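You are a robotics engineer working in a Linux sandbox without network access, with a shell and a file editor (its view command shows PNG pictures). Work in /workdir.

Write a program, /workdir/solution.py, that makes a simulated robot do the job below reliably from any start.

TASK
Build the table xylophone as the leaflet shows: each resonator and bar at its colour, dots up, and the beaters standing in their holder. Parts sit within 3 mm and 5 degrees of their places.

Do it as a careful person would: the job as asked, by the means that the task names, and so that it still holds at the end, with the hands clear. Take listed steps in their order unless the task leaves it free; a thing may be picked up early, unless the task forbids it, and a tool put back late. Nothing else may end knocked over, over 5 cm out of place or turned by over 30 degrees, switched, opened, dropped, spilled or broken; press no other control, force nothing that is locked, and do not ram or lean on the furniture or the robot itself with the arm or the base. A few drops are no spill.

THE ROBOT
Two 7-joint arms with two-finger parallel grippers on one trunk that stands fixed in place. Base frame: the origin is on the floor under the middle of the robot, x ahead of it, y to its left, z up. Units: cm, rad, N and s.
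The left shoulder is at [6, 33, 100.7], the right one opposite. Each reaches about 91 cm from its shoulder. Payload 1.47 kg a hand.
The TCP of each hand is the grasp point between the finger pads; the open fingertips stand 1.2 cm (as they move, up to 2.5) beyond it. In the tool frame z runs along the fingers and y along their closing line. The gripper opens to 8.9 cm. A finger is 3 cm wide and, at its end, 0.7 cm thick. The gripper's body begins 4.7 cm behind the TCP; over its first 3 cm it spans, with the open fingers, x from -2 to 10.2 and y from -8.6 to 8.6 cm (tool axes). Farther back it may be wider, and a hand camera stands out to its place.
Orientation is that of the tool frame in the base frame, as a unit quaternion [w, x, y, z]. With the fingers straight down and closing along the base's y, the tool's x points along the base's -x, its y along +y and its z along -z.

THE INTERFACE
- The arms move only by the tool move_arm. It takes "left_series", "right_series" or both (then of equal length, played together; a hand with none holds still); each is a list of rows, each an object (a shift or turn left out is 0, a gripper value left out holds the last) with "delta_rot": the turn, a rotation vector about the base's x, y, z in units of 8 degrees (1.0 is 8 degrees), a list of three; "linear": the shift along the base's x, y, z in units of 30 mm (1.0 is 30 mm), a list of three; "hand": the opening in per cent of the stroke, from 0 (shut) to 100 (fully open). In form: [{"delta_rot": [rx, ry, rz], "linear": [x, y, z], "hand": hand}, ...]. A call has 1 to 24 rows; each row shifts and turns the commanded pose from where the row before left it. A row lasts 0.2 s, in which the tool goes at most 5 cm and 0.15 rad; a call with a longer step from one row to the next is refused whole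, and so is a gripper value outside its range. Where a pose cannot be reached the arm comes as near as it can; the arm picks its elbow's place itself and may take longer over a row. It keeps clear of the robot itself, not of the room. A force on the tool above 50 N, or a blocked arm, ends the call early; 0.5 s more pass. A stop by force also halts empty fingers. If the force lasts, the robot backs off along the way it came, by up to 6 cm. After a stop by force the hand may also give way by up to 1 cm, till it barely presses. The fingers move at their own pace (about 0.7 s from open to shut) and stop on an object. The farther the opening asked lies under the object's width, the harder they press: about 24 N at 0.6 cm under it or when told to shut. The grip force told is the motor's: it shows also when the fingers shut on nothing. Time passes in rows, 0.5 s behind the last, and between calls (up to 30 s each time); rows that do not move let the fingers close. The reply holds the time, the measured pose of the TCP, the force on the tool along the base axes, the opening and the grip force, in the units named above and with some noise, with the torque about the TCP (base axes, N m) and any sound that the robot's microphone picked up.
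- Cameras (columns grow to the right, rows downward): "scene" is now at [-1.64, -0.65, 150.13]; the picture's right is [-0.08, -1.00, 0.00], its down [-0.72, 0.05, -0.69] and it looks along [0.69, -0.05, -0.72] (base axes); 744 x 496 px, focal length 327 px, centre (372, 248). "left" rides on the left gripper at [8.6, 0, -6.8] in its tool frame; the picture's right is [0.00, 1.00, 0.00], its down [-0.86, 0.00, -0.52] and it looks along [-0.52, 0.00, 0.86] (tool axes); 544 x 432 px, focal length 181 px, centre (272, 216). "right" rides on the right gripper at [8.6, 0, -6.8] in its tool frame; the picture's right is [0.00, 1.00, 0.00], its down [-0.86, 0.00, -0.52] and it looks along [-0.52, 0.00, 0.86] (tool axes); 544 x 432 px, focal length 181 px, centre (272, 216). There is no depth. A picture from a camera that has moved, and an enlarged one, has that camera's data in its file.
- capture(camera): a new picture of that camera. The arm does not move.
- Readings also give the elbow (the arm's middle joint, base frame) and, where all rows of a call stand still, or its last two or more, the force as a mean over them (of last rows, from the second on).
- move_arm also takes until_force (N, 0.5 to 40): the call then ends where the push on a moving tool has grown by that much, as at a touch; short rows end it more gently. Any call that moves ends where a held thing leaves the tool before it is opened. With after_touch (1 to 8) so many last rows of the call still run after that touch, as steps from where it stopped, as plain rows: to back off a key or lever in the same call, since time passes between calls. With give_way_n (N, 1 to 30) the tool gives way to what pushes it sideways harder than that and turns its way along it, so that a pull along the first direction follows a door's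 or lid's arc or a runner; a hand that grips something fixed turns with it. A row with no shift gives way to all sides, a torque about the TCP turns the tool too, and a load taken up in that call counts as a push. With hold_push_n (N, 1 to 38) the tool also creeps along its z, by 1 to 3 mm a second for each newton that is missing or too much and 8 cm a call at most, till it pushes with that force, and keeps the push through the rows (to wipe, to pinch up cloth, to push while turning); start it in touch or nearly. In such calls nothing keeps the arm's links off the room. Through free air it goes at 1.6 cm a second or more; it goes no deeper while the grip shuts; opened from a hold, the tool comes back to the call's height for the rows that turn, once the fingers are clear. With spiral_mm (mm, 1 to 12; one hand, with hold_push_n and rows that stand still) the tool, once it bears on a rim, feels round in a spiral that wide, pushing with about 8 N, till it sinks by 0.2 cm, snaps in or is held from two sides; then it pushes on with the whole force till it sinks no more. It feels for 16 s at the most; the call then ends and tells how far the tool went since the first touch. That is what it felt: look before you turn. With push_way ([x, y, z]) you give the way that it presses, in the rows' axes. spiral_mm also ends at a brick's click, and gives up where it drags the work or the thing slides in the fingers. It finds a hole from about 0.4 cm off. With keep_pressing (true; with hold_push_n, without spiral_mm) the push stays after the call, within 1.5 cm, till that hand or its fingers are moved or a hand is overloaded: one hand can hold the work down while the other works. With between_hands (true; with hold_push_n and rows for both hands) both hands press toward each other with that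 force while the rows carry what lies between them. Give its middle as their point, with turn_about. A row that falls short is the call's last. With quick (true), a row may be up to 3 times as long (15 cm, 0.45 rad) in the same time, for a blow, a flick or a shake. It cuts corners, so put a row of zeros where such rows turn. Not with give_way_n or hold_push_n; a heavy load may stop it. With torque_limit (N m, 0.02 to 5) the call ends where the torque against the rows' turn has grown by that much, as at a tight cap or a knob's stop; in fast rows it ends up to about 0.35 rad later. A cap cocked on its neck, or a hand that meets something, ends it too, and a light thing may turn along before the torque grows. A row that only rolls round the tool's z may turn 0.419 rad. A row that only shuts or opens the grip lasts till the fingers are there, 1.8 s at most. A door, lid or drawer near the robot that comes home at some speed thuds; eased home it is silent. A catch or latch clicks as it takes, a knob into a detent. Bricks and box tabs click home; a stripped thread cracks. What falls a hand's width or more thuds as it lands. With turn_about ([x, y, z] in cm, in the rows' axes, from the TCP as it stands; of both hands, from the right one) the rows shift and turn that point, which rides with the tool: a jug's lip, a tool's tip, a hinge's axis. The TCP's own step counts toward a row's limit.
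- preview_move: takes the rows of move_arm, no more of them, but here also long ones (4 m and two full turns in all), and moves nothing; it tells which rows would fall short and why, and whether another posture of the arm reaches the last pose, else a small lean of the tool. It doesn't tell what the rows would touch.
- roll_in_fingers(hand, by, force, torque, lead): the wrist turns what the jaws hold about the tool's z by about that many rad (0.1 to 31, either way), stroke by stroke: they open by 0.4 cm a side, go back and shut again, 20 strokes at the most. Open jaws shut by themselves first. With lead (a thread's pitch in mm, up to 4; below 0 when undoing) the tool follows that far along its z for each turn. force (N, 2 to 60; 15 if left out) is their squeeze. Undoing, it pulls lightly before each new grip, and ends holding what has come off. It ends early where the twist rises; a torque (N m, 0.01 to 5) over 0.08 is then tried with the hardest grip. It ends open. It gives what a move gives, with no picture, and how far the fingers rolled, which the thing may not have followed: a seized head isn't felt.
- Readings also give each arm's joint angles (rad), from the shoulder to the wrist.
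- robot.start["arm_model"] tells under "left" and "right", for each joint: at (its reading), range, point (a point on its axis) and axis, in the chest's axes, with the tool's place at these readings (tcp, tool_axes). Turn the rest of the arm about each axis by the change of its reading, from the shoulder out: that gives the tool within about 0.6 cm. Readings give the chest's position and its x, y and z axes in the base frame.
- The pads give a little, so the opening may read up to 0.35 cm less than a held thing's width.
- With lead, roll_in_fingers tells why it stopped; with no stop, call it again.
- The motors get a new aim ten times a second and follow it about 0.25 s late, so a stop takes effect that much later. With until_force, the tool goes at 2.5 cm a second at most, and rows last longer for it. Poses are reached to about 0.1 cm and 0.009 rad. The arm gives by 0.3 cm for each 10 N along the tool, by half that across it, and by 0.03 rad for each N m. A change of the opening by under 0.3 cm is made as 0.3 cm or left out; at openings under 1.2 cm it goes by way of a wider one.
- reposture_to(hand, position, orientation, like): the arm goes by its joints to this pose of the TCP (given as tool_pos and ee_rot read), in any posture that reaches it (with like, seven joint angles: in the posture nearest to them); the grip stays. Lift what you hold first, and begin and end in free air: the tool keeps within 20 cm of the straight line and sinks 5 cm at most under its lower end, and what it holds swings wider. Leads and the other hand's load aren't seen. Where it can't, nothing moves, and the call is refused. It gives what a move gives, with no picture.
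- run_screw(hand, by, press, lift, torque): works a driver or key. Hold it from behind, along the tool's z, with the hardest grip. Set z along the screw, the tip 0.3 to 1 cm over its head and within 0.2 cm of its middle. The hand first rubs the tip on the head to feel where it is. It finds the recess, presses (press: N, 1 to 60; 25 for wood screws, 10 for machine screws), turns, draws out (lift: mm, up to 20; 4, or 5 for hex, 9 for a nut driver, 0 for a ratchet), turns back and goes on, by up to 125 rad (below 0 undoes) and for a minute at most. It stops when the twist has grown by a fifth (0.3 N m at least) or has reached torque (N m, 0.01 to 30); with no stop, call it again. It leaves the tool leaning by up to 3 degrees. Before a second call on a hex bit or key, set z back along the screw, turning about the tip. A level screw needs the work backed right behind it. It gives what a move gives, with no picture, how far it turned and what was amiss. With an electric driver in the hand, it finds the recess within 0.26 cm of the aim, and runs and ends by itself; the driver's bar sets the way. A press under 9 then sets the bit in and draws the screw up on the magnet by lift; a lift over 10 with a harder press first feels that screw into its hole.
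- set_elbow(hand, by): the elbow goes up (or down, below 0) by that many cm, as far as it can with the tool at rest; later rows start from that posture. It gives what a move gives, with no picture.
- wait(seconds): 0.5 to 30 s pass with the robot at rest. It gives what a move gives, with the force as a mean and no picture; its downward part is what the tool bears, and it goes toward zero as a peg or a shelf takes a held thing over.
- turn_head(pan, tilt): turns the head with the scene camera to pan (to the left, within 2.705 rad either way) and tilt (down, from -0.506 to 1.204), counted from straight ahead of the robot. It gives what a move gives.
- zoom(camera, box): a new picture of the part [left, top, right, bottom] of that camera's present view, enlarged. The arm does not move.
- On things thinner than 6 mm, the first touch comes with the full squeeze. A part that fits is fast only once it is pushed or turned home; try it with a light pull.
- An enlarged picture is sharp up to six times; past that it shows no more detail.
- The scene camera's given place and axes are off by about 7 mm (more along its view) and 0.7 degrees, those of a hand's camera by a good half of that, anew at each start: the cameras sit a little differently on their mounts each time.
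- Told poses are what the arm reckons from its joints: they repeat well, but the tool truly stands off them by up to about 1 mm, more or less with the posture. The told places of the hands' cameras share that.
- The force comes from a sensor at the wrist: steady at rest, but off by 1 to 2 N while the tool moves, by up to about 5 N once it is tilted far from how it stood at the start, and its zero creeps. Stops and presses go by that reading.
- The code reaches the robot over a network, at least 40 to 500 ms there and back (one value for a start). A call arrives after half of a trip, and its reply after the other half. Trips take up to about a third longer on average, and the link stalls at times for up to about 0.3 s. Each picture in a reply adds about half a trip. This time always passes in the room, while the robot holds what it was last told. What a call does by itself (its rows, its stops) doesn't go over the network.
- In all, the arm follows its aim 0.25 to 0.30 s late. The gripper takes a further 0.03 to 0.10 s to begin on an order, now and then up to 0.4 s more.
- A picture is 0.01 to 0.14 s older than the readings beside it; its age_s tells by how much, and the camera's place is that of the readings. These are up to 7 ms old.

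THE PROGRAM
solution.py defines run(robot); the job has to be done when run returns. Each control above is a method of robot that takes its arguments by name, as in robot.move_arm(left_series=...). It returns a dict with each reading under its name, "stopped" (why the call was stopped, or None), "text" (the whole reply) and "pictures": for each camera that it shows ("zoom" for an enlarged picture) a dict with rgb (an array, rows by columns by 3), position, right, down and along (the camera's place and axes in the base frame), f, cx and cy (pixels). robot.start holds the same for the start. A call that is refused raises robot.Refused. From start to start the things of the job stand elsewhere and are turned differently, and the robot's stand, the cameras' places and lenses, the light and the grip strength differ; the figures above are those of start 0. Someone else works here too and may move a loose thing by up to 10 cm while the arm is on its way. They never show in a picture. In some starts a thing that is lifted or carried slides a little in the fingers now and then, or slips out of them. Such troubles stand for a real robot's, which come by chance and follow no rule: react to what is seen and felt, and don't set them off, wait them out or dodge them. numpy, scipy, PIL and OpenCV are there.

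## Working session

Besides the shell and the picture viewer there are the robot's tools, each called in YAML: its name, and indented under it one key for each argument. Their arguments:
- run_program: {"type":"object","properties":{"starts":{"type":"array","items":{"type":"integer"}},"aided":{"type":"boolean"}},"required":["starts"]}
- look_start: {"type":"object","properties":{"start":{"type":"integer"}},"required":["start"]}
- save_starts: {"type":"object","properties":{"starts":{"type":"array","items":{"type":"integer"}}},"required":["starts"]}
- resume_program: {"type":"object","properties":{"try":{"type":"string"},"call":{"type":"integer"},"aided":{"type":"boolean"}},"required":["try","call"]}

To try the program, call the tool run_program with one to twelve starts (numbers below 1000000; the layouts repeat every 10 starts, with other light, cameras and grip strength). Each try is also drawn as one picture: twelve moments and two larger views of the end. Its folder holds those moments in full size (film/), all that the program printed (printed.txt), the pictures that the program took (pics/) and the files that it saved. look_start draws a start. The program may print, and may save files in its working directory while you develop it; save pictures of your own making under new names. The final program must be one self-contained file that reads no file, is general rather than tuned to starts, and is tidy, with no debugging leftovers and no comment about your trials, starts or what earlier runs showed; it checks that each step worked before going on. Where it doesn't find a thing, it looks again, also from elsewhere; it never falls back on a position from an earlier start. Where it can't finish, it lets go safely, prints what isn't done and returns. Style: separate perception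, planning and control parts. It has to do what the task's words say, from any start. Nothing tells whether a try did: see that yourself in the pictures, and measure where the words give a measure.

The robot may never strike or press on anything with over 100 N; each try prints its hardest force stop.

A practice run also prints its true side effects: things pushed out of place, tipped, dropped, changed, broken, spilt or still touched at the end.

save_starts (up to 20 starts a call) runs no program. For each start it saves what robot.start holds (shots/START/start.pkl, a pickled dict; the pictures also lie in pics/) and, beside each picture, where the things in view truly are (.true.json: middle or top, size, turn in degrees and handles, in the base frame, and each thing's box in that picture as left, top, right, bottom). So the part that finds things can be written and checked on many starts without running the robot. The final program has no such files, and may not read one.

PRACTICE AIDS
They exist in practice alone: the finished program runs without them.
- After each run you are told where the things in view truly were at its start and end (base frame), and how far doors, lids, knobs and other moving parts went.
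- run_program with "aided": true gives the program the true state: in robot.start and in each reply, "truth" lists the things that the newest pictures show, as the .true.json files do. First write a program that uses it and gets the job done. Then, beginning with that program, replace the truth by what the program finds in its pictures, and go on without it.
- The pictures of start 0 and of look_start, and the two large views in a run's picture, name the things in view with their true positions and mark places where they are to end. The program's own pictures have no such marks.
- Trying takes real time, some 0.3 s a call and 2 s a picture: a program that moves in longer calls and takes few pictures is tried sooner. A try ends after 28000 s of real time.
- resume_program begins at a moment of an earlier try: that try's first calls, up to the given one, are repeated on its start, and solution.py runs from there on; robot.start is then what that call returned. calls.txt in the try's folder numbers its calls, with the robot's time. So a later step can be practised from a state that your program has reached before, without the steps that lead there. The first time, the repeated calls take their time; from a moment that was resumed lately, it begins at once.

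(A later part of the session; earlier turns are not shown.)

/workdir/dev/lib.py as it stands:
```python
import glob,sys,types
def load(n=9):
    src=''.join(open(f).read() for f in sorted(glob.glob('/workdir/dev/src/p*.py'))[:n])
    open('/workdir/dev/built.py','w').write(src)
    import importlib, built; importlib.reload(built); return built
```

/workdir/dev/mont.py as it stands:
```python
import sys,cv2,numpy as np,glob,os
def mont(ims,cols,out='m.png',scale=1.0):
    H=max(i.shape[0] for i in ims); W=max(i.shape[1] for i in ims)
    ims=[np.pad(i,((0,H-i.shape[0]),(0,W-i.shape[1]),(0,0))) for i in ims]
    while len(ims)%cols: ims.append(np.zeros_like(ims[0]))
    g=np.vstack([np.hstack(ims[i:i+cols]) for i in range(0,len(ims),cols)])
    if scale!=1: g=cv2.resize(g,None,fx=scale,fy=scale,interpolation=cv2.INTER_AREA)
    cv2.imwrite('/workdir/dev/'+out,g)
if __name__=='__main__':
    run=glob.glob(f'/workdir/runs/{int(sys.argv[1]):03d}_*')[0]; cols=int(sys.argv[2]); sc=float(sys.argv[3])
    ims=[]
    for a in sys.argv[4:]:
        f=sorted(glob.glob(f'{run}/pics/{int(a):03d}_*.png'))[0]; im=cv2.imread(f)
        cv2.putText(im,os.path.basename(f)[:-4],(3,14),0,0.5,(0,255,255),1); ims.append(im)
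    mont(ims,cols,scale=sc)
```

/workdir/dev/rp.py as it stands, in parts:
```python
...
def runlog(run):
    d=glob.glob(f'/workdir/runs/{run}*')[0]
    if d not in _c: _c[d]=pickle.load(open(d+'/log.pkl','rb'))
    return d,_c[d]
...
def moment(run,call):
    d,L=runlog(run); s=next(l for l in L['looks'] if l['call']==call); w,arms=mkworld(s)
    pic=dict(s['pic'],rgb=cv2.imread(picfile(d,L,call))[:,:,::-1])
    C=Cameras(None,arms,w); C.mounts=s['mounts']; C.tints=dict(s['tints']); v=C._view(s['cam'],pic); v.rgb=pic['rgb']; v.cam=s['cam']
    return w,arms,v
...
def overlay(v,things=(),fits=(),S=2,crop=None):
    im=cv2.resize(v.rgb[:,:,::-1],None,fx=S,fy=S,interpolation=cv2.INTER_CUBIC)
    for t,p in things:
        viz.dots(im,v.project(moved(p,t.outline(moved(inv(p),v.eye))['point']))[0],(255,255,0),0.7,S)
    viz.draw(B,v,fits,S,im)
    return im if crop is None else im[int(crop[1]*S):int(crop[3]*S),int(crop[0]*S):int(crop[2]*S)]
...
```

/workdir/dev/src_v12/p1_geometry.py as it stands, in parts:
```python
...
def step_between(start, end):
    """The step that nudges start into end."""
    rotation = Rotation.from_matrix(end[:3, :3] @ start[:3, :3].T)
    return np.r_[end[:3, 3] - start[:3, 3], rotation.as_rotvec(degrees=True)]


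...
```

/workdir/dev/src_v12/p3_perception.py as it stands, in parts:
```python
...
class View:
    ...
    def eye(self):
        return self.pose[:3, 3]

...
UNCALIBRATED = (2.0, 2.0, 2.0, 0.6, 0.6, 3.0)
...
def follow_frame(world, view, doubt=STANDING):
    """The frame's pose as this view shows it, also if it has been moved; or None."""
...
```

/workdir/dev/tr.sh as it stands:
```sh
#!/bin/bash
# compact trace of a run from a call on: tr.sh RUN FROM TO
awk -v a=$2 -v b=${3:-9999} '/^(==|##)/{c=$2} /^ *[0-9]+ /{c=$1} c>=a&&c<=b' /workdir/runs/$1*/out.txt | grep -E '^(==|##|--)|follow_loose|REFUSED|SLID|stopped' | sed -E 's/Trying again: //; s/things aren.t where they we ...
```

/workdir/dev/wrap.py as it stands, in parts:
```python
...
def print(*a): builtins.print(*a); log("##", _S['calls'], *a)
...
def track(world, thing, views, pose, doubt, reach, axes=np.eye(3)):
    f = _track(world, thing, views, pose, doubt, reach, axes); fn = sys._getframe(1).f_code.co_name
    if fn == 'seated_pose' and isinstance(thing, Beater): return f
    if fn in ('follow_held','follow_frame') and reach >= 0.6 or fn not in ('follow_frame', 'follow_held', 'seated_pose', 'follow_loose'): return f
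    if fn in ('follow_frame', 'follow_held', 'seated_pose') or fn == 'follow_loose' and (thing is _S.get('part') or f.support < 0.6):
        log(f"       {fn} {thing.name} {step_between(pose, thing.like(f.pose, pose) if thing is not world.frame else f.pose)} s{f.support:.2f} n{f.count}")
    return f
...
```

```bash
cd /workdir/dev; python3 sm.py 038; python3 t70.py 038; grep -E "^(==|##|--)" ../runs/038_start115/out.txt | cut -c1-170
```

```text
--- 038_start110
27:redR< 30 things aren't where they were. | 44:redR< 49 things aren't where they were. | 277:bt1<S | 298:bt2>S | 380:orangeB>S x1 | 536:bt2> 567 The xylophone is built.
--- 038_start113
215:rail2> slid[ 0.23 -0.01 -0.62 0.01 -3.88 -0.02] | 239:bt1<S | 259:bt2>S | 279:redB< 284 things aren't where they were. | 342:yellowB< x1 362 the left arm didn't get through: out of reach. | 527:bt2> 558 The xylophone is built.
--- 038_start115
27:redR< x3 | 67:orangeR< SLIP@77 z84.71 | 137:greenR< x1 157 the left arm didn't get through: out of reach. | 204:blueR< x13 296 the blue resonator doesn't go in. | 421:bt1>S | 440:bt2<S | 609:pinkB> slid[ 0.02 -0.05 -0.28 -0. 0.6 -0.34] | 660:bt2< x12 slid[-0.07 0. 0.05 0.22 2.04 -0. ] 793 the beater 2 doesn't go in. | 800:bt2< x2 847 The xylophone is built.
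--- 038_start116
235:bt1<S | 255:bt2>S | 338:greenB> slid[ 0.07 -0.02 -0.15 -0.01 2.41 -0.03] | 383:blueB< slid[-0.03 -0.02 -0.26 -0.01 0.41 0.06] | 476:bt2> x1 515 The xylophone is built.
--- 038_start117
245:bt1<S | 264:bt2>S | 450:bt1> slid[-0.01 0.26 0. 0.29 0.13 -0. ] | 475:bt2> slid[-0. 0.23 0. 0.21 0.14 -0. ] 505 The xylophone is built.
--- 038_start119
200:rail1< x1 slid[ 0.04 -0.05 -0.22 -0.05 0.08 0.08] | 258:bt1<S | 279:bt2>S | 503:bt2> slid[-0.01 0.21 0.03 0.09 0.29 -0. ] 536 The xylophone is built.
--- 038_start127
69:yellowR> SLIP@80 z83.99 | 160:blueR< SLIP@170 z82.2 | 297:bt1<S | 316:bt2>S REF | 356:orangeB> 361 things aren't where they were. | 414:greenB> slid[ 0.06 0.03 -0.58 0.01 0.63 0.29] | 517:bt1> slid[ 0.05 -0.18 -0.1 0.48 -1.51 0. ] | 541:bt2> 572 The xylophone is built.
--- 038_start129
244:bt1<S | 265:bt2>S | 486:bt2> x1 526 The xylophone is built.
48 mean [-0.02 -0.04  0.02] sd [0.04 0.07 0.22]
[np.float64(0.33), np.float64(0.69), np.float64(-0.29)]
[np.float64(0.24), np.float64(0.62), np.float64(-0.32)]
red l 8 miss 0 [ 0.01 -0.02 -0.1 ] [0.04 0.05 0.17]
orange r 7 miss 0 [ 0.02 -0.04  0.04] [0.03 0.04 0.13]
yellow l 8 miss 0 [-0.01 -0.03  0.07] [0.04 0.06 0.22]
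green r 8 miss 0 [-0.01 -0.02 -0.02] [0.05 0.05 0.15]
teal r 8 miss 0 [-0.01 -0.04  0.15] [0.04 0.09 0.16]
blue l 8 miss 0 [-0.02 -0.03 -0.03] [0.05 0.04 0.22]
purple l 8 miss 0 [-0.02 -0.06  0.05] [0.03 0.07 0.22]
pink r 8 miss 0 [-0.04 -0.08 -0.12] [0.03 0.06 0.22]
== 27 cpu16 red resonator left c0.3/0.0  pick [ 52.26 -27.73  83.71] az-42.4 p50.0 r0.0 o5.0 place [76.54 15.92 86.45] az-20.1 p50.0 r-0.0
== 67 cpu17 orange resonator left c0.5/0.0  pick [61.58 31.83 82.8 ] az-15.3 p50.0 r0.0 o5.0 place [76.47 11.77 87.35] az-19.6 p49.9 r0.1
## 77 Trying again: the left arm didn't get through: stopped in row 3 (left hand): the held thing left the tool; the commanded pose is now the measured one.
-- 91 exam orange resonator [62.39 31.62 81.29] z[0. 0. 1.] -> [62.05 31.54 81.35] z[ 0. -0.  1.]  1s
== 91 cpu20 orange resonator left c0.5/0.0  pick [61.21 31.62 82.87] az-5.8 p50.0 r-0.0 o5.0 place [76.52 11.58 87.63] az-10.1 p49.9 r0.0
== 113 cpu21 yellow resonator right c0.4/0.0  pick [ 57.12 -48.59  82.01] az-12.4 p50.0 r-0.0 o5.0 place [76.63  6.71 86.49] az40.5 p49.9 r-0.0
== 137 cpu22 green resonator left c0.5/0.0  pick [56.63 49.15 81.6 ] az6.5 p50.0 r0.0 o5.0 place [76.57  3.62 86.39] az-40.0 p49.9 r-0.1
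## 157 Trying again: the left arm didn't get through: out of reach.
== 164 cpu24 green resonator left c0.6/0.0  pick [56.5  49.25 81.59] az5.9 p50.0 r0.0 o5.0 place [76.47  3.33 87.39] az-20.1 p49.9 r0.0
== 183 cpu25 teal resonator right c0.4/0.0  pick [ 62.35 -32.64  80.89] az8.2 p50.0 r-0.0 o5.0 place [76.67 -1.67 86.44] az40.4 p49.9 r-0.0
== 204 cpu26 blue resonator left c0.4/0.0  pick [52.43 29.88 80.3 ] az-11.8 p50.0 r0.0 o5.0 place [76.65 -4.8  86.35] az-39.9 p49.8 r-0.1
## 296 Trying again: the blue resonator doesn't go in.
-- 310 exam blue resonator [52.44 30.27 78.79] z[0. 0. 1.] -> [52.11 30.12 78.93] z[ 0. -0.  1.]  1s
== 310 cpu31 blue resonator right c0.3/0.0  pick [51.51 29.51 80.45] az45.2 p50.0 r-0.0 o5.0 place [76.62 -5.9  86.47] az39.9 p49.9 r-0.0
== 332 cpu33 purple resonator right c0.4/0.0  pick [ 55.13 -38.38  79.82] az7.6 p50.0 r-0.0 o5.0 place [76.59 -9.95 86.64] az30.2 p50.1 r-0.2
== 353 cpu34 pink resonator right c0.3/0.0  pick [58.04 21.63 79.48] az41.3 p50.0 r-0.0 o5.0 place [ 76.7  -14.26  86.41] az40.1 p50.1 r-0.1
== 373 cpu35 pin rail 1 right c0.4/0.0  pick [54.34 -0.49 78.67] az2.8 p57.9 r0.0 o6.2 place [81.35  1.   88.19] az-2.9 p57.9 r-0.2
== 398 cpu37 pin rail 2 right c0.4/0.0  pick [60.9   0.41 78.69] az-0.7 p57.9 r-0.0 o6.2 place [71.76  1.05 88.09] az3.1 p58.1 r-0.2
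== 421 cpu40 beater 1 right c2.3/0.7 STAGE pick [ 65.34 -18.21  77.12] az82.7 p42.5 r7.5 o1.7 place [57.21 25.17 77.34] az60.0 p42.0 r0.0
== 440 cpu42 beater 2 left c2.3/0.6 STAGE pick [65.52 18.62 76.85] az-90.4 p52.0 r-0.0 o1.7 place [ 54.47 -24.75  77.  ] az-60.0 p52.0 r0.0
== 460 cpu42 red bar left c1.1/0.8  pick [72.35 26.46 77.08] az-4.8 p55.9 r0.0 o4.5 place [71.66 15.59 88.49] az0.4 p56.2 r-0.3
== 479 cpu44 orange bar right c0.9/0.0  pick [ 76.07 -37.29  77.04] az-1.8 p55.9 r0.0 o4.0 place [76.08 11.29 88.5 ] az0.4 p56.1 r0.2
== 502 cpu45 yellow bar left c0.6/0.0  pick [80.8  38.26 77.05] az-7.0 p55.9 r0.0 o4.5 place [76.03  7.36 88.76] az0.9 p56.0 r-0.7
== 522 cpu47 green bar right c0.6/0.1  pick [ 71.69 -26.12  77.08] az1.7 p55.9 r-0.0 o4.5 place [74.6   3.11 88.78] az1.2 p55.9 r-0.3
== 544 cpu48 teal bar right c0.6/0.0  pick [ 72.03 -46.79  76.95] az-12.6 p55.8 r-0.1 o4.5 place [76.08 -0.98 88.65] az0.6 p55.9 r-0.2
== 569 cpu50 blue bar left c0.6/0.0  pick [76.19 31.94 77.07] az-0.2 p56.0 r0.0 o4.5 place [76.09 -5.12 88.66] az0.4 p56.0 r-0.0
== 589 cpu51 purple bar left c0.7/0.0  pick [68.99 47.9  77.  ] az-2.1 p55.9 r0.0 o4.5 place [76.13 -9.33 88.85] az0.6 p55.8 r0.4
== 609 cpu52 pink bar right c0.5/0.0  pick [ 73.95 -32.    77.04] az-0.3 p55.9 r0.0 o4.5 place [ 76.13 -13.54  88.86] az0.6 p55.6 r0.4
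== 635 cpu55 beater 1 right c1.1/0.2  pick [58.11 27.32 76.97] az60.2 p41.9 r-0.2 o3.2 place [ 78.63 -20.22  89.99] az7.1 p45.8 r-0.1
== 660 cpu56 beater 2 left c1.3/0.2  pick [ 55.95 -27.15  77.  ] az-60.9 p42.0 r0.6 o3.2 place [ 72.   -18.84  90.25] az-37.9 p45.4 r-0.4
## 793 Trying again: the beater 2 doesn't go in.
== 800 cpu63 beater 2 left c1.3/0.0  pick [ 57.02 -29.34  76.97] az-60.6 p41.9 r-0.1 o3.2 place [ 71.61 -18.81  87.49] az-30.4 p45.9 r-0.1
## 847 The xylophone is built.
```

```bash
cd /workdir/dev; sed -n 1,60p ../runs/038_start115/out.txt | cut -c1-190; echo ...; ./tr.sh 038_start115 204 250 | cut -c1-190
```

```text
   1 t3 repo l n0 [ 38.01  56.   108.03] az0.1 p45.0 r0.0 w8.88 F[0.4, 1.6, 0.5]   
   2 t6 repo r n0 [ 38.01 -56.09 108.  ] az0.2 p45.2 r-0.1 w8.88 F[0.6, 0.0, -0.5]   
   4 look scene
   5 look scene
   6 t16 repo l n0 [ 60.02  15.82 105.53] az-34.5 p40.0 r-0.3 w8.88 F[1.0, 1.5, 0.8]   
   7 t18 move l n5 [68.01 15.78 97.8 ] az-35.5 p40.0 r0.1 w8.88 F[0.8, 2.0, 0.4]   
   8 look left
       follow_frame frame [ 0.22 -0.58  0.47  1.    0.29  0.41] s0.63 n216
   9 t22 move l n10 [68.97  4.83 95.88] az-20.2 p45.6 r30.4 w8.88 F[0.8, 2.2, 0.4]   
  10 look left
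       follow_frame frame [ 0.   -0.08  0.1  -0.1   0.44 -0.23] s0.95 n329
  11 t26 move l n9 [ 59.93   4.82 105.87] az-20.6 p45.9 r30.9 w8.88 F[0.7, 2.2, 0.1]   
  12 t30 repo l n0 [ 37.96  56.04 108.  ] az-0.3 p44.8 r0.0 w8.88 F[0.8, 1.9, 0.1]   
  13 t34 repo r n0 [ 59.95 -13.01 105.99] az35.3 p40.2 r-0.2 w8.88 F[0.7, -0.2, -0.4]   
  14 t36 move r n5 [ 68.3  -12.96  98.38] az34.8 p39.9 r0.2 w8.88 F[0.5, -0.1, -0.4]   
  15 look right
       follow_frame frame [ 0.07  0.4   0.23  0.11  0.13 -0.36] s0.97 n396
  16 t40 move r n10 [69.3  -1.99 96.39] az19.9 p44.8 r-29.8 w8.88 F[0.7, 0.4, -0.4]   
  17 look right
       follow_frame frame [ 0.32 -0.36  0.42 -0.08  0.05 -0.12] s1.00 n422
  18 t45 move r n9 [ 60.02  -2.   106.02] az19.8 p44.5 r-29.5 w8.88 F[0.7, 0.1, -0.5]   
  19 t48 repo r n0 [ 38.02 -56.01 107.99] az0.1 p45.1 r-0.1 w8.88 F[0.7, 0.2, -0.5]   
  21 look scene
  22 look scene
       follow_frame frame [ 0.13 -0.22 -0.94 -0.02  0.13  0.79] s0.11 n40
  24 look scene
  25 look scene
  26 look scene
  27 look scene
       follow_frame frame [ 0.01  0.   -0.    0.02  0.04  0.03] s0.99 n394
== 27 cpu16 red resonator left c0.3/0.0  pick [ 52.26 -27.73  83.71] az-42.4 p50.0 r0.0 o5.0 place [76.54 15.92 86.45] az-20.1 p50.0 r-0.0
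  28 t70 repo l n0 [ 52.22 -27.77 106.01] az-42.2 p50.0 r0.0 w8.88 F[1.2, 2.5, 0.4]   
  29 t72 move l n7 [ 52.28 -27.68  92.63] az-42.4 p49.9 r-0.1 w5.0 F[1.3, 2.4, 0.5]   
  30 look left
       follow_loose red resonator [ 0.34 -0.16  0.01 -0.   -0.   -0.  ] s0.97 n98
  31 t75 move l n6 [ 52.62 -27.86  86.27] az-42.4 p50.0 r0.0 w5.0 F[1.2, 2.6, 0.6]   
  32 look left
       follow_loose red resonator [ 0.01  0.    0.02  0.   -0.   -0.  ] s1.00 n101
  33 t77 move l n2 [ 52.62 -27.87  86.28] az-42.4 p49.9 r-0.1 w5.0 F[1.4, 2.5, 0.6]   
  34 t80 move l n8 [ 52.7  -27.78  83.7 ] az-42.4 p50.0 r0.0 w5.0 F[1.3, 2.5, 0.6] G  
  35 t82 move l n1 [ 52.69 -27.78  83.71] az-42.3 p50.0 r-0.0 w3.36 F[1.4, 2.1, 0.3]   
  36 t84 move l n3 [ 52.6  -27.87  85.72] az-42.3 p50.0 r-0.0 w3.36 F[1.5, 2.4, 0.1]   
  37 t89 move l n22 [76.59 15.98 94.4 ] az-20.6 p50.2 r0.1 w3.36 F[1.2, 2.5, 0.2]   
  38 look left
       follow_held red resonator [ 0.02  0.04 -0.    0.    0.    0.  ] s0.97 n84
       follow_frame frame [0.   0.03 0.01 0.02 0.1  0.55] s0.99 n289
  39 t91 move l n2 [76.39 15.98 93.54] az-20.8 p50.0 r0.1 w3.36 F[0.7, 2.6, -0.3]   
  40 look left
       follow_held red resonator [ 0.08  0.05  0.01  0.   -0.01  0.  ] s0.94 n83
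       follow_frame frame [ 0.03  0.   -0.01 -0.04  0.09 -0.05] s1.00 n292
  41 t93 move l n2 [76.42 15.98 93.5 ] az-20.9 p50.1 r0.1 w3.36 F[0.9, 2.6, 0.0]   
  42 t95 move l n2 [76.29 15.88 93.47] az-20.9 p50.1 r0.1 w3.36 F[1.1, 2.8, 0.1]   
  43 t96 move l n2 [76.41 15.98 93.47] az-20.9 p50.1 r0.1 w3.36 F[0.9, 2.7, -0.1]   
  44 t98 move l n2 [76.31 15.98 93.55] az-20.8 p50.0 r0.1 w3.36 F[0.9, 2.4, -0.2]   
  45 t100 move l n24 [76.36 16.02 92.63] az-20.7 p50.2 r-0.0 w3.36 F[1.5, 2.8, 0.8] G stopped in row 8 (left hand): the force on the tool changed by as much as was asked; the commanded pose 
  46 look left
       follow_held red resonator [ 0.06  0.03 -0.01  0.    0.01  0.  ] s0.95 n83
  47 t102 move l n2 [76.24 15.9  93.82] az-21.4 p49.9 r0.1 w3.32 F[0.7, 2.4, -0.3]   
  48 look left
       follow_held red resonator [-0.04  0.04 -0.11  0.02  0.05 -0.  ] s0.96 n80
...
== 204 blue res left c0.4/0.0 pick [52.4 29.8 80.3 ] az-11.8 p50.0 o5.0 place [76.6 -4.8 86.3] az-39.9 p49.8
 fl blue res [-0.3 -0.2 0. 0. -0. 0. ] s0.8 n90
 fl blue res [ 0.0 0.0 0.0 0. -0. -0. ] s1.0 n101
 219 t447 move l n21 [76.7 -4.7 89.4] az-40.2 p49.9 w3.4 F[1.4, 2.4, 0.7] G STOP force
 225 t456 move l n20 [76.7 -4.9 89.4] az-40.6 p49.8 w3.4 F[1.3, 2.6, 0.6] G STOP force
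 230 t462 move l n20 [76.7 -4.7 89.3] az-40.5 p49.9 w3.4 F[2.3, 1.4, 0.3] G STOP force
 236 t470 move l n20 [76.5 -4.9 89.7] az-40.6 p50.1 w3.4 F[1.5, 2.9, 0.9] G STOP force
 244 t482 move l n20 [76.9 -4.9 89.2] az-40.4 p50.0 w3.4 F[2.1, 2.1, 0.6] G STOP force
 250 t490 move l n20 [76.6 -4.8 89.7] az-40.1 p49.7 w3.4 F[2.0, 2.2, 1.2] G STOP force
```

```bash
cd /workdir/dev; cat > t72.py <<'E'
from rp import *
d,L=runlog('038_start115')
m=L['looks'][-1]['mounts']
for k in m: print(k,step_between(np.eye(4),m[k]))
ims=[]
for c in (8,10):
    w,a,v=moment('038_start115',c)
    p=follow_frame(w,v,UNCALIBRATED); f=track(w,w.frame,[v],p,[1.]*6,0.35)
    print(c,f.support,f.count,step_between(w.frame.pose,p))
    ims.append(overlay(v,[(w.frame,p)],S=1.6))
mont(ims,2)
E
python3 t72.py; cat wrap.py | head -80
```

```text
scene [ 0.12 -0.01 -0.11  0.32  0.38  0.64]
left [ 0.02  0.25 -0.45  0.35  0.05  0.09]
right [ 0.4   0.31  0.21 -0.04 -0.06  0.06]
8 1.0 334 [ 0.48 -0.89  0.    0.28  0.44 -0.13]
10 0.9479768786127167 328 [ 0.   -0.08  0.1  -0.39  0.01 -0.22]


# ---------------- development wrapper ----------------
import builtins, pickle, time, traceback, os, sys
np.set_printoptions(precision=2, suppress=True, linewidth=200)
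_LOG = open("out.txt", "w"); _S = dict(calls=0, b=None, looks=[], t0=time.process_time())
def log(*a): builtins.print(*a, file=_LOG, flush=True)
def print(*a): builtins.print(*a); log("##", _S['calls'], *a)
def desc(T): return f"{T[:3,3]} az{heading(T[:3,2]):.1f} p{np.degrees(np.arccos(-T[2,2])):.1f} r{np.degrees(np.arcsin(T[2,1])):.1f}"
def snapshot():
    b = _S['b']; w = b.world
    nm = lambda h: None if h is None else 'frame' if h is w.frame else h.hand
    return dict(h=w.table_height, things=[(t.local, nm(t.holder)) for t in [w.frame] + w.parts], seated={w.parts.index(p): s for p, s in w.seated.items()},
                mounts=dict(b.cameras.mounts), tints=dict(b.cameras.tints), area=b.area, parked={h: a.parked for h, a in b.arms.items()},
                read={k: v for k, v in b.link.readings.items() if k not in ('pictures', 'text', 'truth')}, call=_S['calls'])
_call = Link.call
def call(self, control, **k):
    _S['calls'] += 1
    try: r = _call(self, control, **k)
    except Setback as e: _S['calls'] -= 1; log('   REFUSED', e); raise
    if control not in ('capture', 'zoom', 'turn_head'):
        h = k.get('hand') or ('left' if 'left_series' in k else 'right'); a = _S['b'].arms[h]
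        log(f"{_S['calls']:4d} t{r['time_s']:.0f} {control[:4]} {h[0]} n{len(k.get(h+'_series',[]))} {desc(a.pose)} w{a.width} F{r[h+'_contact_force']}", 'G' if 'until_force' in k else '', (r['stopped'] or '')[:150], ' '.join(l for l in r['text'].split('\n') if 'sound' in l.lower())[:150])
    return r
Link.call = call
_view = Cameras._view
def view_(self, camera, picture):
    v = _view(self, camera, picture); s = snapshot(); s['cam'] = camera; s['truth'] = self.link.readings.get('truth'); s['pic'] = {k: x for k, x in picture.items() if k != 'rgb'}; _S['looks'].append(s)
    log(f"{_S['calls']:4d} look {camera}"); return v
Cameras._view = view_
_track = track
def track(world, thing, views, pose, doubt, reach, axes=np.eye(3)):
    f = _track(world, thing, views, pose, doubt, reach, axes); fn = sys._getframe(1).f_code.co_name
    if fn == 'seated_pose' and isinstance(thing, Beater): return f
    if fn in ('follow_held','follow_frame') and reach >= 0.6 or fn not in ('follow_frame', 'follow_held', 'seated_pose', 'follow_loose'): return f
    if fn in ('follow_frame', 'follow_held', 'seated_pose') or fn == 'follow_loose' and (thing is _S.get('part') or f.support < 0.6):
        log(f"       {fn} {thing.name} {step_between(pose, thing.like(f.pose, pose) if thing is not world.frame else f.pose)} s{f.support:.2f} n{f.count}")
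    return f
_fh = follow_held
def follow_held(world, part, view, gripped):
    p = _fh(world, part, view, gripped)
    if p is None or gap_between(p, gripped)[0] > 0.2 or gap_between(p, gripped)[1] > 2: log("       SLID", None if p is None else step_between(np.eye(4), inv(gripped) @ p))
    return p
_sp = seated_pose
def seated_pose(world, part, view):
    p = _sp(world, part, view)
    if isinstance(part, Beater): log("       seated_pose", part.name, None if p is None else step_between(world.seat(part), p))
    return p
_cp = caught_pose
def caught_pose(world, part, view):
    p = _cp(world, part, view)
    if p is not None: log("-- caught", part.name, step_between(world.seat(part), p))
    return p
_ex = Builder.examine
def ex(self, part):
    a = part.pose; t = time.process_time(); _ex(self, part); p = part.local; _S.setdefault('exams', []).append((_S['calls'], part.name))
    log(f"-- {_S['calls']} exam {part.name} {a[:3,3]} z{a[:3,2]} ->", None if p is None else f"{p[:3,3]} z{p[:3,2]} {'LEAN' * part.leaning(self.world.table_height)}", f"{time.process_time()-t:.0f}s")
Builder.examine = ex
_co = Builder.carry_out
def co(self, plan):
    _S['part'] = plan.part
    log(f"== {_S['calls']} cpu{time.process_time()-_S['t0']:.0f} {plan.part.name} {plan.hand} c{plan.cost:.1f}/{plan.grasp.cost:.1f} {'STAGE' if plan.spot is not None else ''}{'DRAG' * plan.dragged} pick {desc(plan.carry[0])} o{plan.opening} place {desc(plan.carry[-1])}")
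    _S.setdefault('states', {})[_S['calls']] = snapshot()
    return _co(self, plan)
Builder.carry_out = co
_init = Builder.__init__
def init(self, robot):
    if RESUME: robot.start.setdefault('arm_model', RESUME['model']); [robot.start.setdefault(k, v) for k, v in RESUME['read'].items()]
    _init(self, robot); _S['b'] = self
    if RESUME:
        s = RESUME; w = self.world; _S['calls'] = s['call']
        def bearings():
            w.table_height = s['h']
            for t, (l, h) in zip([w.frame] + w.parts, s['things']): t.local = l; t.holder = None if h is None else w.frame if h == 'frame' else self.arms[h]
            w.seated.update({w.parts[i]: x for i, x in s['seated'].items()}); self.cameras.mounts = s['mounts']; self.cameras.tints = s['tints']; self.area = s['area']
            for h, a in self.arms.items(): a.parked = s['parked'][h]
        self.get_ready = bearings
Builder.__init__ = init
_run = run
def run(robot):
```

View /workdir/dev/m.png

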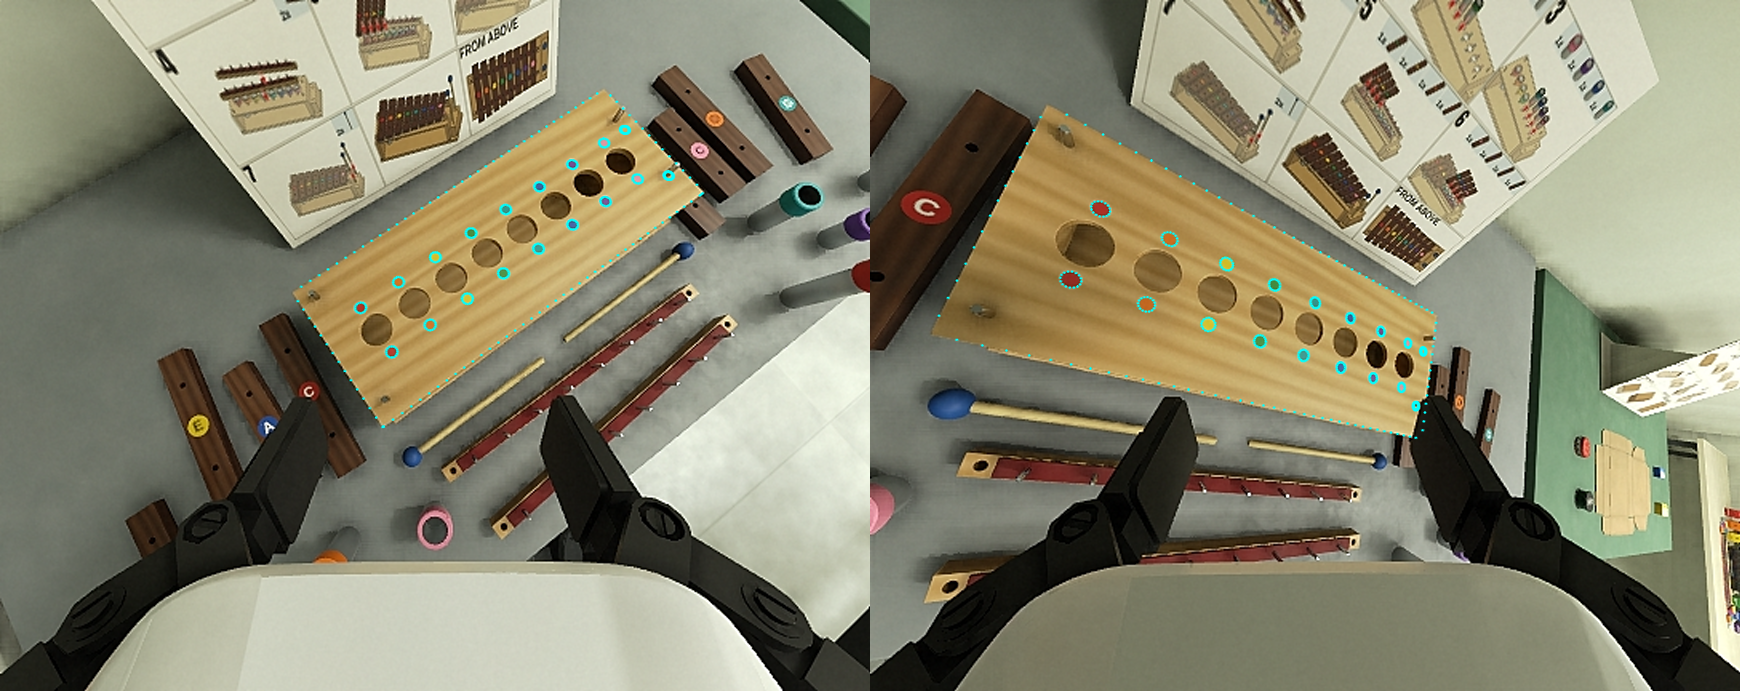

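```bash
cd /workdir/dev; awk '/^== 204/,/^== 310/' ../runs/038_start115/out.txt | cut -c1-120 | sed 's/stopped in row.*/STOP/' | grep -vE "look left" | head -75
```

```text
== 204 cpu26 blue resonator left c0.4/0.0  pick [52.43 29.88 80.3 ] az-11.8 p50.0 r0.0 o5.0 place [76.65 -4.8  86.35] az
 205 t418 move r n11 [ 59.93  -1.74 105.89] az40.6 p50.3 r-0.3 w4.96 F[1.8, 0.5, -0.4]   
 206 t421 repo r n0 [ 37.98 -56.01 108.01] az-0.1 p45.0 r0.1 w4.96 F[1.4, 0.3, -0.1]   
 207 t424 repo l n0 [ 52.43  29.85 105.98] az-11.7 p50.1 r-0.0 w3.93 F[1.2, 2.5, -0.2]   
 208 t426 move l n8 [52.38 29.92 89.29] az-12.1 p49.8 r0.1 w5.0 F[1.0, 2.7, -0.2]   
       follow_loose blue resonator [-0.3  -0.21  0.    0.   -0.    0.  ] s0.89 n90
 210 t429 move l n6 [52.1  29.75 82.78] az-12.1 p49.8 r0.1 w5.0 F[0.8, 2.3, 0.2]   
       follow_loose blue resonator [ 0.03  0.02  0.01  0.   -0.   -0.  ] s1.00 n101
 212 t432 move l n2 [52.2  29.76 82.79] az-11.9 p49.8 r0.0 w5.0 F[1.1, 2.5, -0.1]   
 213 t434 move l n8 [52.19 29.76 80.39] az-11.9 p49.9 r0.1 w5.0 F[0.8, 2.4, 0.0] G  
 214 t436 move l n1 [52.16 29.69 80.38] az-12.0 p49.9 r0.2 w3.49 F[1.2, 2.4, 0.5]   
 215 t437 move l n3 [52.14 29.72 82.37] az-12.0 p49.9 r0.2 w3.49 F[0.7, 2.4, -0.4]   
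 216 t442 move l n20 [76.6  -4.74 91.  ] az-39.8 p49.8 r-0.3 w3.49 F[1.3, 2.7, -0.2]   
       follow_held blue resonator [ 0.01  0.03  0.01  0.01 -0.    0.  ] s0.89 n82
       follow_frame frame [ 0.01 -0.01 -0.02 -0.18  0.15  0.36] s0.96 n204
 218 t444 move l n2 [76.68 -4.8  90.33] az-40.5 p49.6 r0.4 w3.49 F[1.6, 2.6, -0.2]   
 219 t447 move l n21 [76.7  -4.77 89.41] az-40.2 p49.9 r0.2 w3.49 F[1.4, 2.4, 0.7] G STOP
       follow_held blue resonator [ 0.    0.07  0.01  0.01 -0.01  0.  ] s0.90 n85
 221 t449 move l n2 [76.64 -4.74 90.54] az-40.2 p49.9 r0.2 w3.49 F[1.4, 2.4, -0.1]   
       follow_held blue resonator [ 0.    0.05  0.01  0.01 -0.01  0.  ] s0.90 n85
       follow_frame frame [-0.02  0.03 -0.01 -0.22  0.13 -0.02] s0.91 n187
 223 t451 move l n2 [76.71 -4.79 90.29] az-40.4 p49.5 r0.6 w3.49 F[1.3, 2.9, -0.1]   
 224 t453 move l n2 [76.74 -4.91 90.28] az-40.6 p49.5 r0.6 w3.49 F[1.3, 2.5, -0.1]   
 225 t456 move l n20 [76.79 -4.98 89.42] az-40.6 p49.8 r0.6 w3.49 F[1.3, 2.6, 0.6] G STOP
       follow_held blue resonator [ 0.03  0.05  0.01  0.01 -0.   -0.  ] s0.91 n86
 227 t458 move l n2 [76.77 -4.93 90.56] az-40.4 p49.8 r0.6 w3.49 F[1.3, 2.5, 0.0]   
       follow_held blue resonator [ 0.04  0.02  0.01  0.   -0.01  0.  ] s0.87 n81
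       follow_frame frame [ 0.02 -0.02 -0.03 -0.19  0.14 -0.03] s0.91 n188
 229 t460 move l n2 [76.74 -4.72 90.18] az-40.4 p49.8 r0.6 w3.49 F[1.4, 2.5, -0.7]   
 230 t462 move l n20 [76.74 -4.76 89.37] az-40.5 p49.9 r0.6 w3.44 F[2.3, 1.4, 0.3] G STOP
       follow_held blue resonator [ 0.02  0.03  0.01  0.01 -0.   -0.  ] s0.90 n78
 232 t464 move l n2 [76.7  -4.66 90.51] az-40.6 p49.8 r0.6 w3.44 F[1.6, 2.6, 0.2]   
       follow_held blue resonator [ 0.05  0.05  0.01  0.01 -0.   -0.  ] s0.89 n78
       follow_frame frame [ 0.    0.   -0.02 -0.2   0.16  0.03] s0.94 n196
 234 t466 move l n2 [76.51 -4.75 90.32] az-40.6 p49.8 r0.6 w3.44 F[1.4, 2.6, -0.1]   
 235 t468 move l n2 [76.5  -4.89 90.28] az-40.6 p49.8 r0.6 w3.44 F[1.3, 2.7, 0.0]   
 236 t470 move l n20 [76.58 -4.96 89.75] az-40.6 p50.1 r0.5 w3.44 F[1.5, 2.9, 0.9] G STOP
       follow_held blue resonator [ 0.03  0.05 -0.01  0.02  0.02 -0.  ] s0.90 n78
 238 t472 move l n2 [76.52 -4.9  90.52] az-40.4 p49.4 r0.4 w3.44 F[1.6, 2.3, -0.3]   
       follow_held blue resonator [ 0.06  0.02  0.    0.02  0.02 -0.  ] s0.90 n78
       follow_frame frame [ 0.    0.   -0.   -0.15  0.15  0.01] s0.90 n185
 240 t474 move l n2 [76.75 -4.82 90.24] az-40.5 p49.6 r0.4 w3.44 F[1.5, 2.5, 0.1]   
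 241 t476 move l n2 [76.86 -4.79 90.25] az-40.5 p49.6 r0.4 w3.44 F[1.7, 2.3, -0.2]   
 242 t477 move l n2 [76.76 -4.88 90.28] az-40.5 p49.6 r0.4 w3.44 F[1.5, 2.6, 0.0]   
 243 t479 move l n2 [76.87 -4.89 90.24] az-40.5 p49.6 r0.4 w3.44 F[1.4, 2.6, -0.1]   
 244 t482 move l n20 [76.96 -4.96 89.27] az-40.4 p50.0 r0.3 w3.44 F[2.1, 2.1, 0.6] G STOP
       follow_held blue resonator [ 0.05  0.05 -0.    0.03  0.02 -0.  ] s0.94 n83
 246 t484 move l n2 [76.86 -4.86 90.58] az-40.4 p49.3 r0.3 w3.44 F[1.7, 2.2, 0.0]   
       follow_held blue resonator [ 0.06  0.04  0.    0.02  0.01 -0.  ] s0.95 n84
       follow_frame frame [-0.01 -0.   -0.01 -0.18  0.13 -0.01] s0.93 n199
 248 t486 move l n2 [76.42 -4.55 90.27] az-40.2 p49.3 r0.2 w3.44 F[1.6, 2.5, -0.1]   
 249 t487 move l n2 [76.58 -4.73 90.28] az-40.2 p49.3 r0.2 w3.44 F[1.0, 2.3, 0.1]   
 250 t490 move l n20 [76.66 -4.82 89.71] az-40.1 p49.7 r-0.0 w3.44 F[2.0, 2.2, 1.2] G STOP
       follow_held blue resonator [ 0.06  0.04 -0.    0.03  0.03  0.  ] s0.91 n80
 252 t492 move l n2 [76.57 -4.68 90.53] az-40.3 p49.3 r0.3 w3.44 F[1.3, 2.2, -0.1]   
       follow_held blue resonator [ 0.07  0.03 -0.01  0.03  0.02 -0.  ] s0.89 n78
       follow_frame frame [ 0.01  0.01 -0.02 -0.21  0.11  0.  ] s0.93 n195
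 254 t494 move l n2 [76.72 -4.54 90.26] az-40.7 p49.6 r0.7 w3.44 F[1.4, 2.6, 0.0]   
 255 t495 move l n2 [76.85 -4.62 90.27] az-40.7 p49.6 r0.7 w3.44 F[1.7, 2.6, -0.3]   
 256 t498 move l n20 [76.87 -4.75 89.71] az-40.9 p50.0 r0.8 w3.44 F[1.8, 1.3, 1.1] G STOP
       follow_held blue resonator [ 0.03  0.05 -0.01  0.04  0.03 -0.  ] s0.94 n83
 258 t500 move l n2 [76.81 -4.64 90.55] az-40.8 p49.5 r0.9 w3.44 F[1.7, 2.5, 0.1]   
       follow_held blue resonator [ 0.05  0.01 -0.02  0.04  0.04 -0.  ] s0.90 n78
       follow_frame frame [-0.02 -0.02 -0.01 -0.2   0.14  0.  ] s0.93 n196
 260 t502 move l n2 [76.57 -4.97 90.31] az-40.2 p49.6 r0.5 w3.44 F[1.4, 2.4, 0.2]   
 261 t505 move l n20 [76.67 -4.87 89.67] az-40.1 p50.1 r0.4 w3.44 F[1.7, 2.4, 0.9] G STOP
       follow_held blue resonator [ 0.05  0.03 -0.03  0.05  0.05 -0.  ] s0.90 n78
 263 t507 move l n2 [76.52 -4.87 90.58] az-40.2 p49.3 r0.4 w3.44 F[1.7, 2.6, 0.0]   
       follow_held blue resonator [ 0.08  0.04 -0.03  0.05  0.05 -0.  ] s0.90 n79
       follow_frame frame [ 0.02  0.02 -0.02 -0.17  0.13  0.01] s0.88 n180
 265 t509 move l n2 [76.33 -4.79 90.28] az-40.1 p49.4 r0.4 w3.44 F[1.2, 2.4, 0.1]   
 266 t511 move l n2 [76.45 -4.77 90.26] az-40.1 p49.4 r0.4 w3.44 F[1.5, 2.5, -0.2]   
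 267 t513 move l n20 [76.54 -4.87 89.69] az-40.0 p49.9 r0.3 w3.44 F[1.7, 2.2, 0.4] G STOP
       follow_held blue resonator [ 0.09  0.05 -0.04  0.05  0.05 -0.  ] s0.89 n81
 269 t515 move l n2 [76.4  -4.76 90.59] az-39.9 p49.2 r0.2 w3.44 F[1.2, 2.2, -0.2]   
```

```bash
cd /workdir/dev; python3 rp.py 038_start115 3 3.2 190,150,370,330 215 220 226 231 237 245
```

```text
Traceback (most recent call last):
  File "/workdir/dev/rp.py", line 38, in <module>
    w,a,v=moment(sys.argv[1],int(c)); im=overlay(v,[(t,t.pose) for t in w.parts if t.local is not None and t.holder in a.values()],S=float(sys.argv[3]),crop=crop).copy()
          ~~~~~~^^^^^^^^^^^^^^^^^^^^
  File "/workdir/dev/rp.py", line 23, in moment
    d,L=runlog(run); s=next(l for l in L['looks'] if l['call']==call); w,arms=mkworld(s)
                       ~~~~^^^^^^^^^^^^^^^^^^^^^^^^^^^^^^^^^^^^^^^^^^
StopIteration
```

View /workdir/dev/m.png

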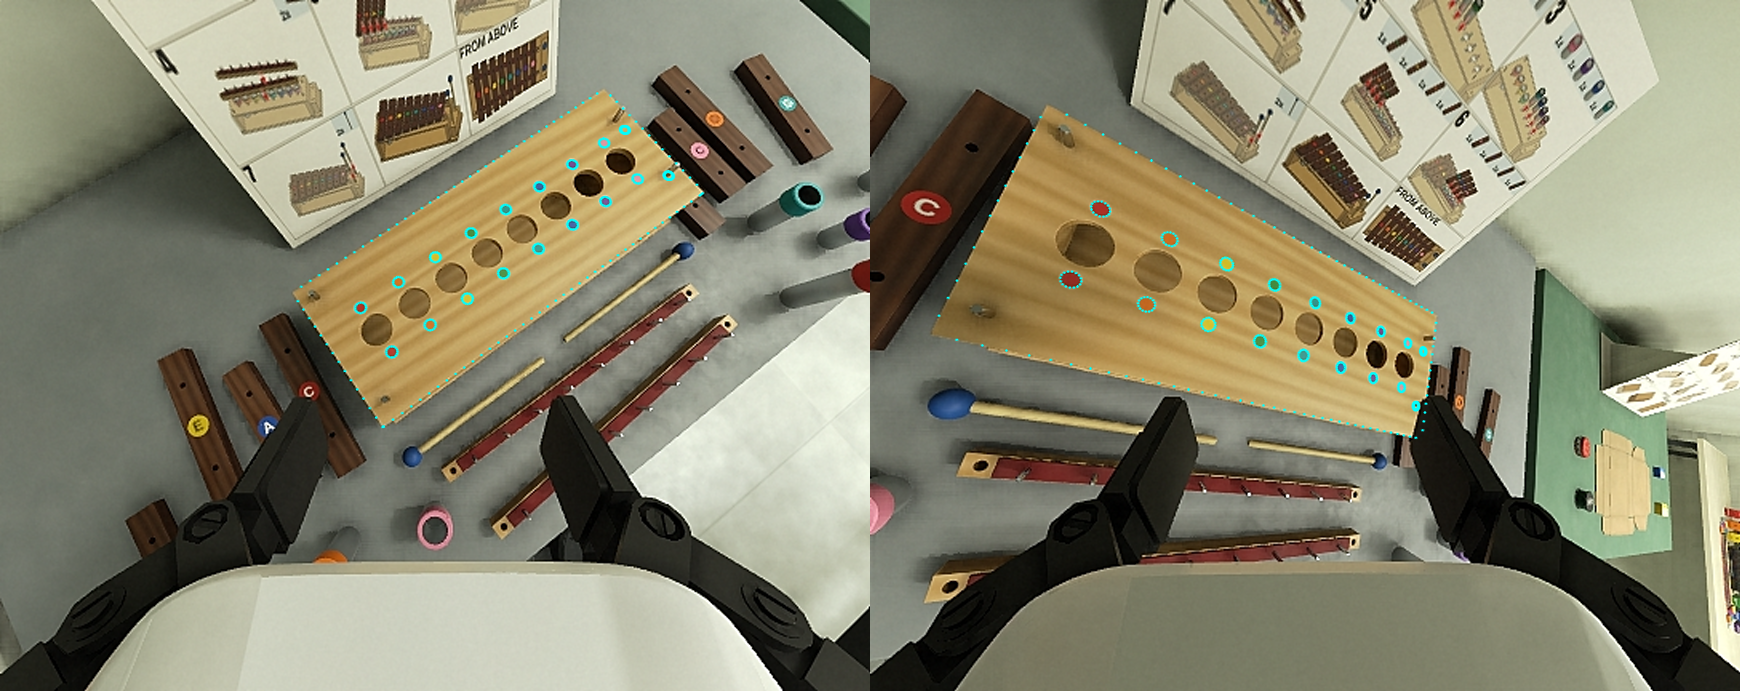

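```bash
cd /workdir/dev; python3 rp.py 038_start115 3 3.2 190,150,370,330 209 211 217 220 237 245
```

```text
(no output)
```

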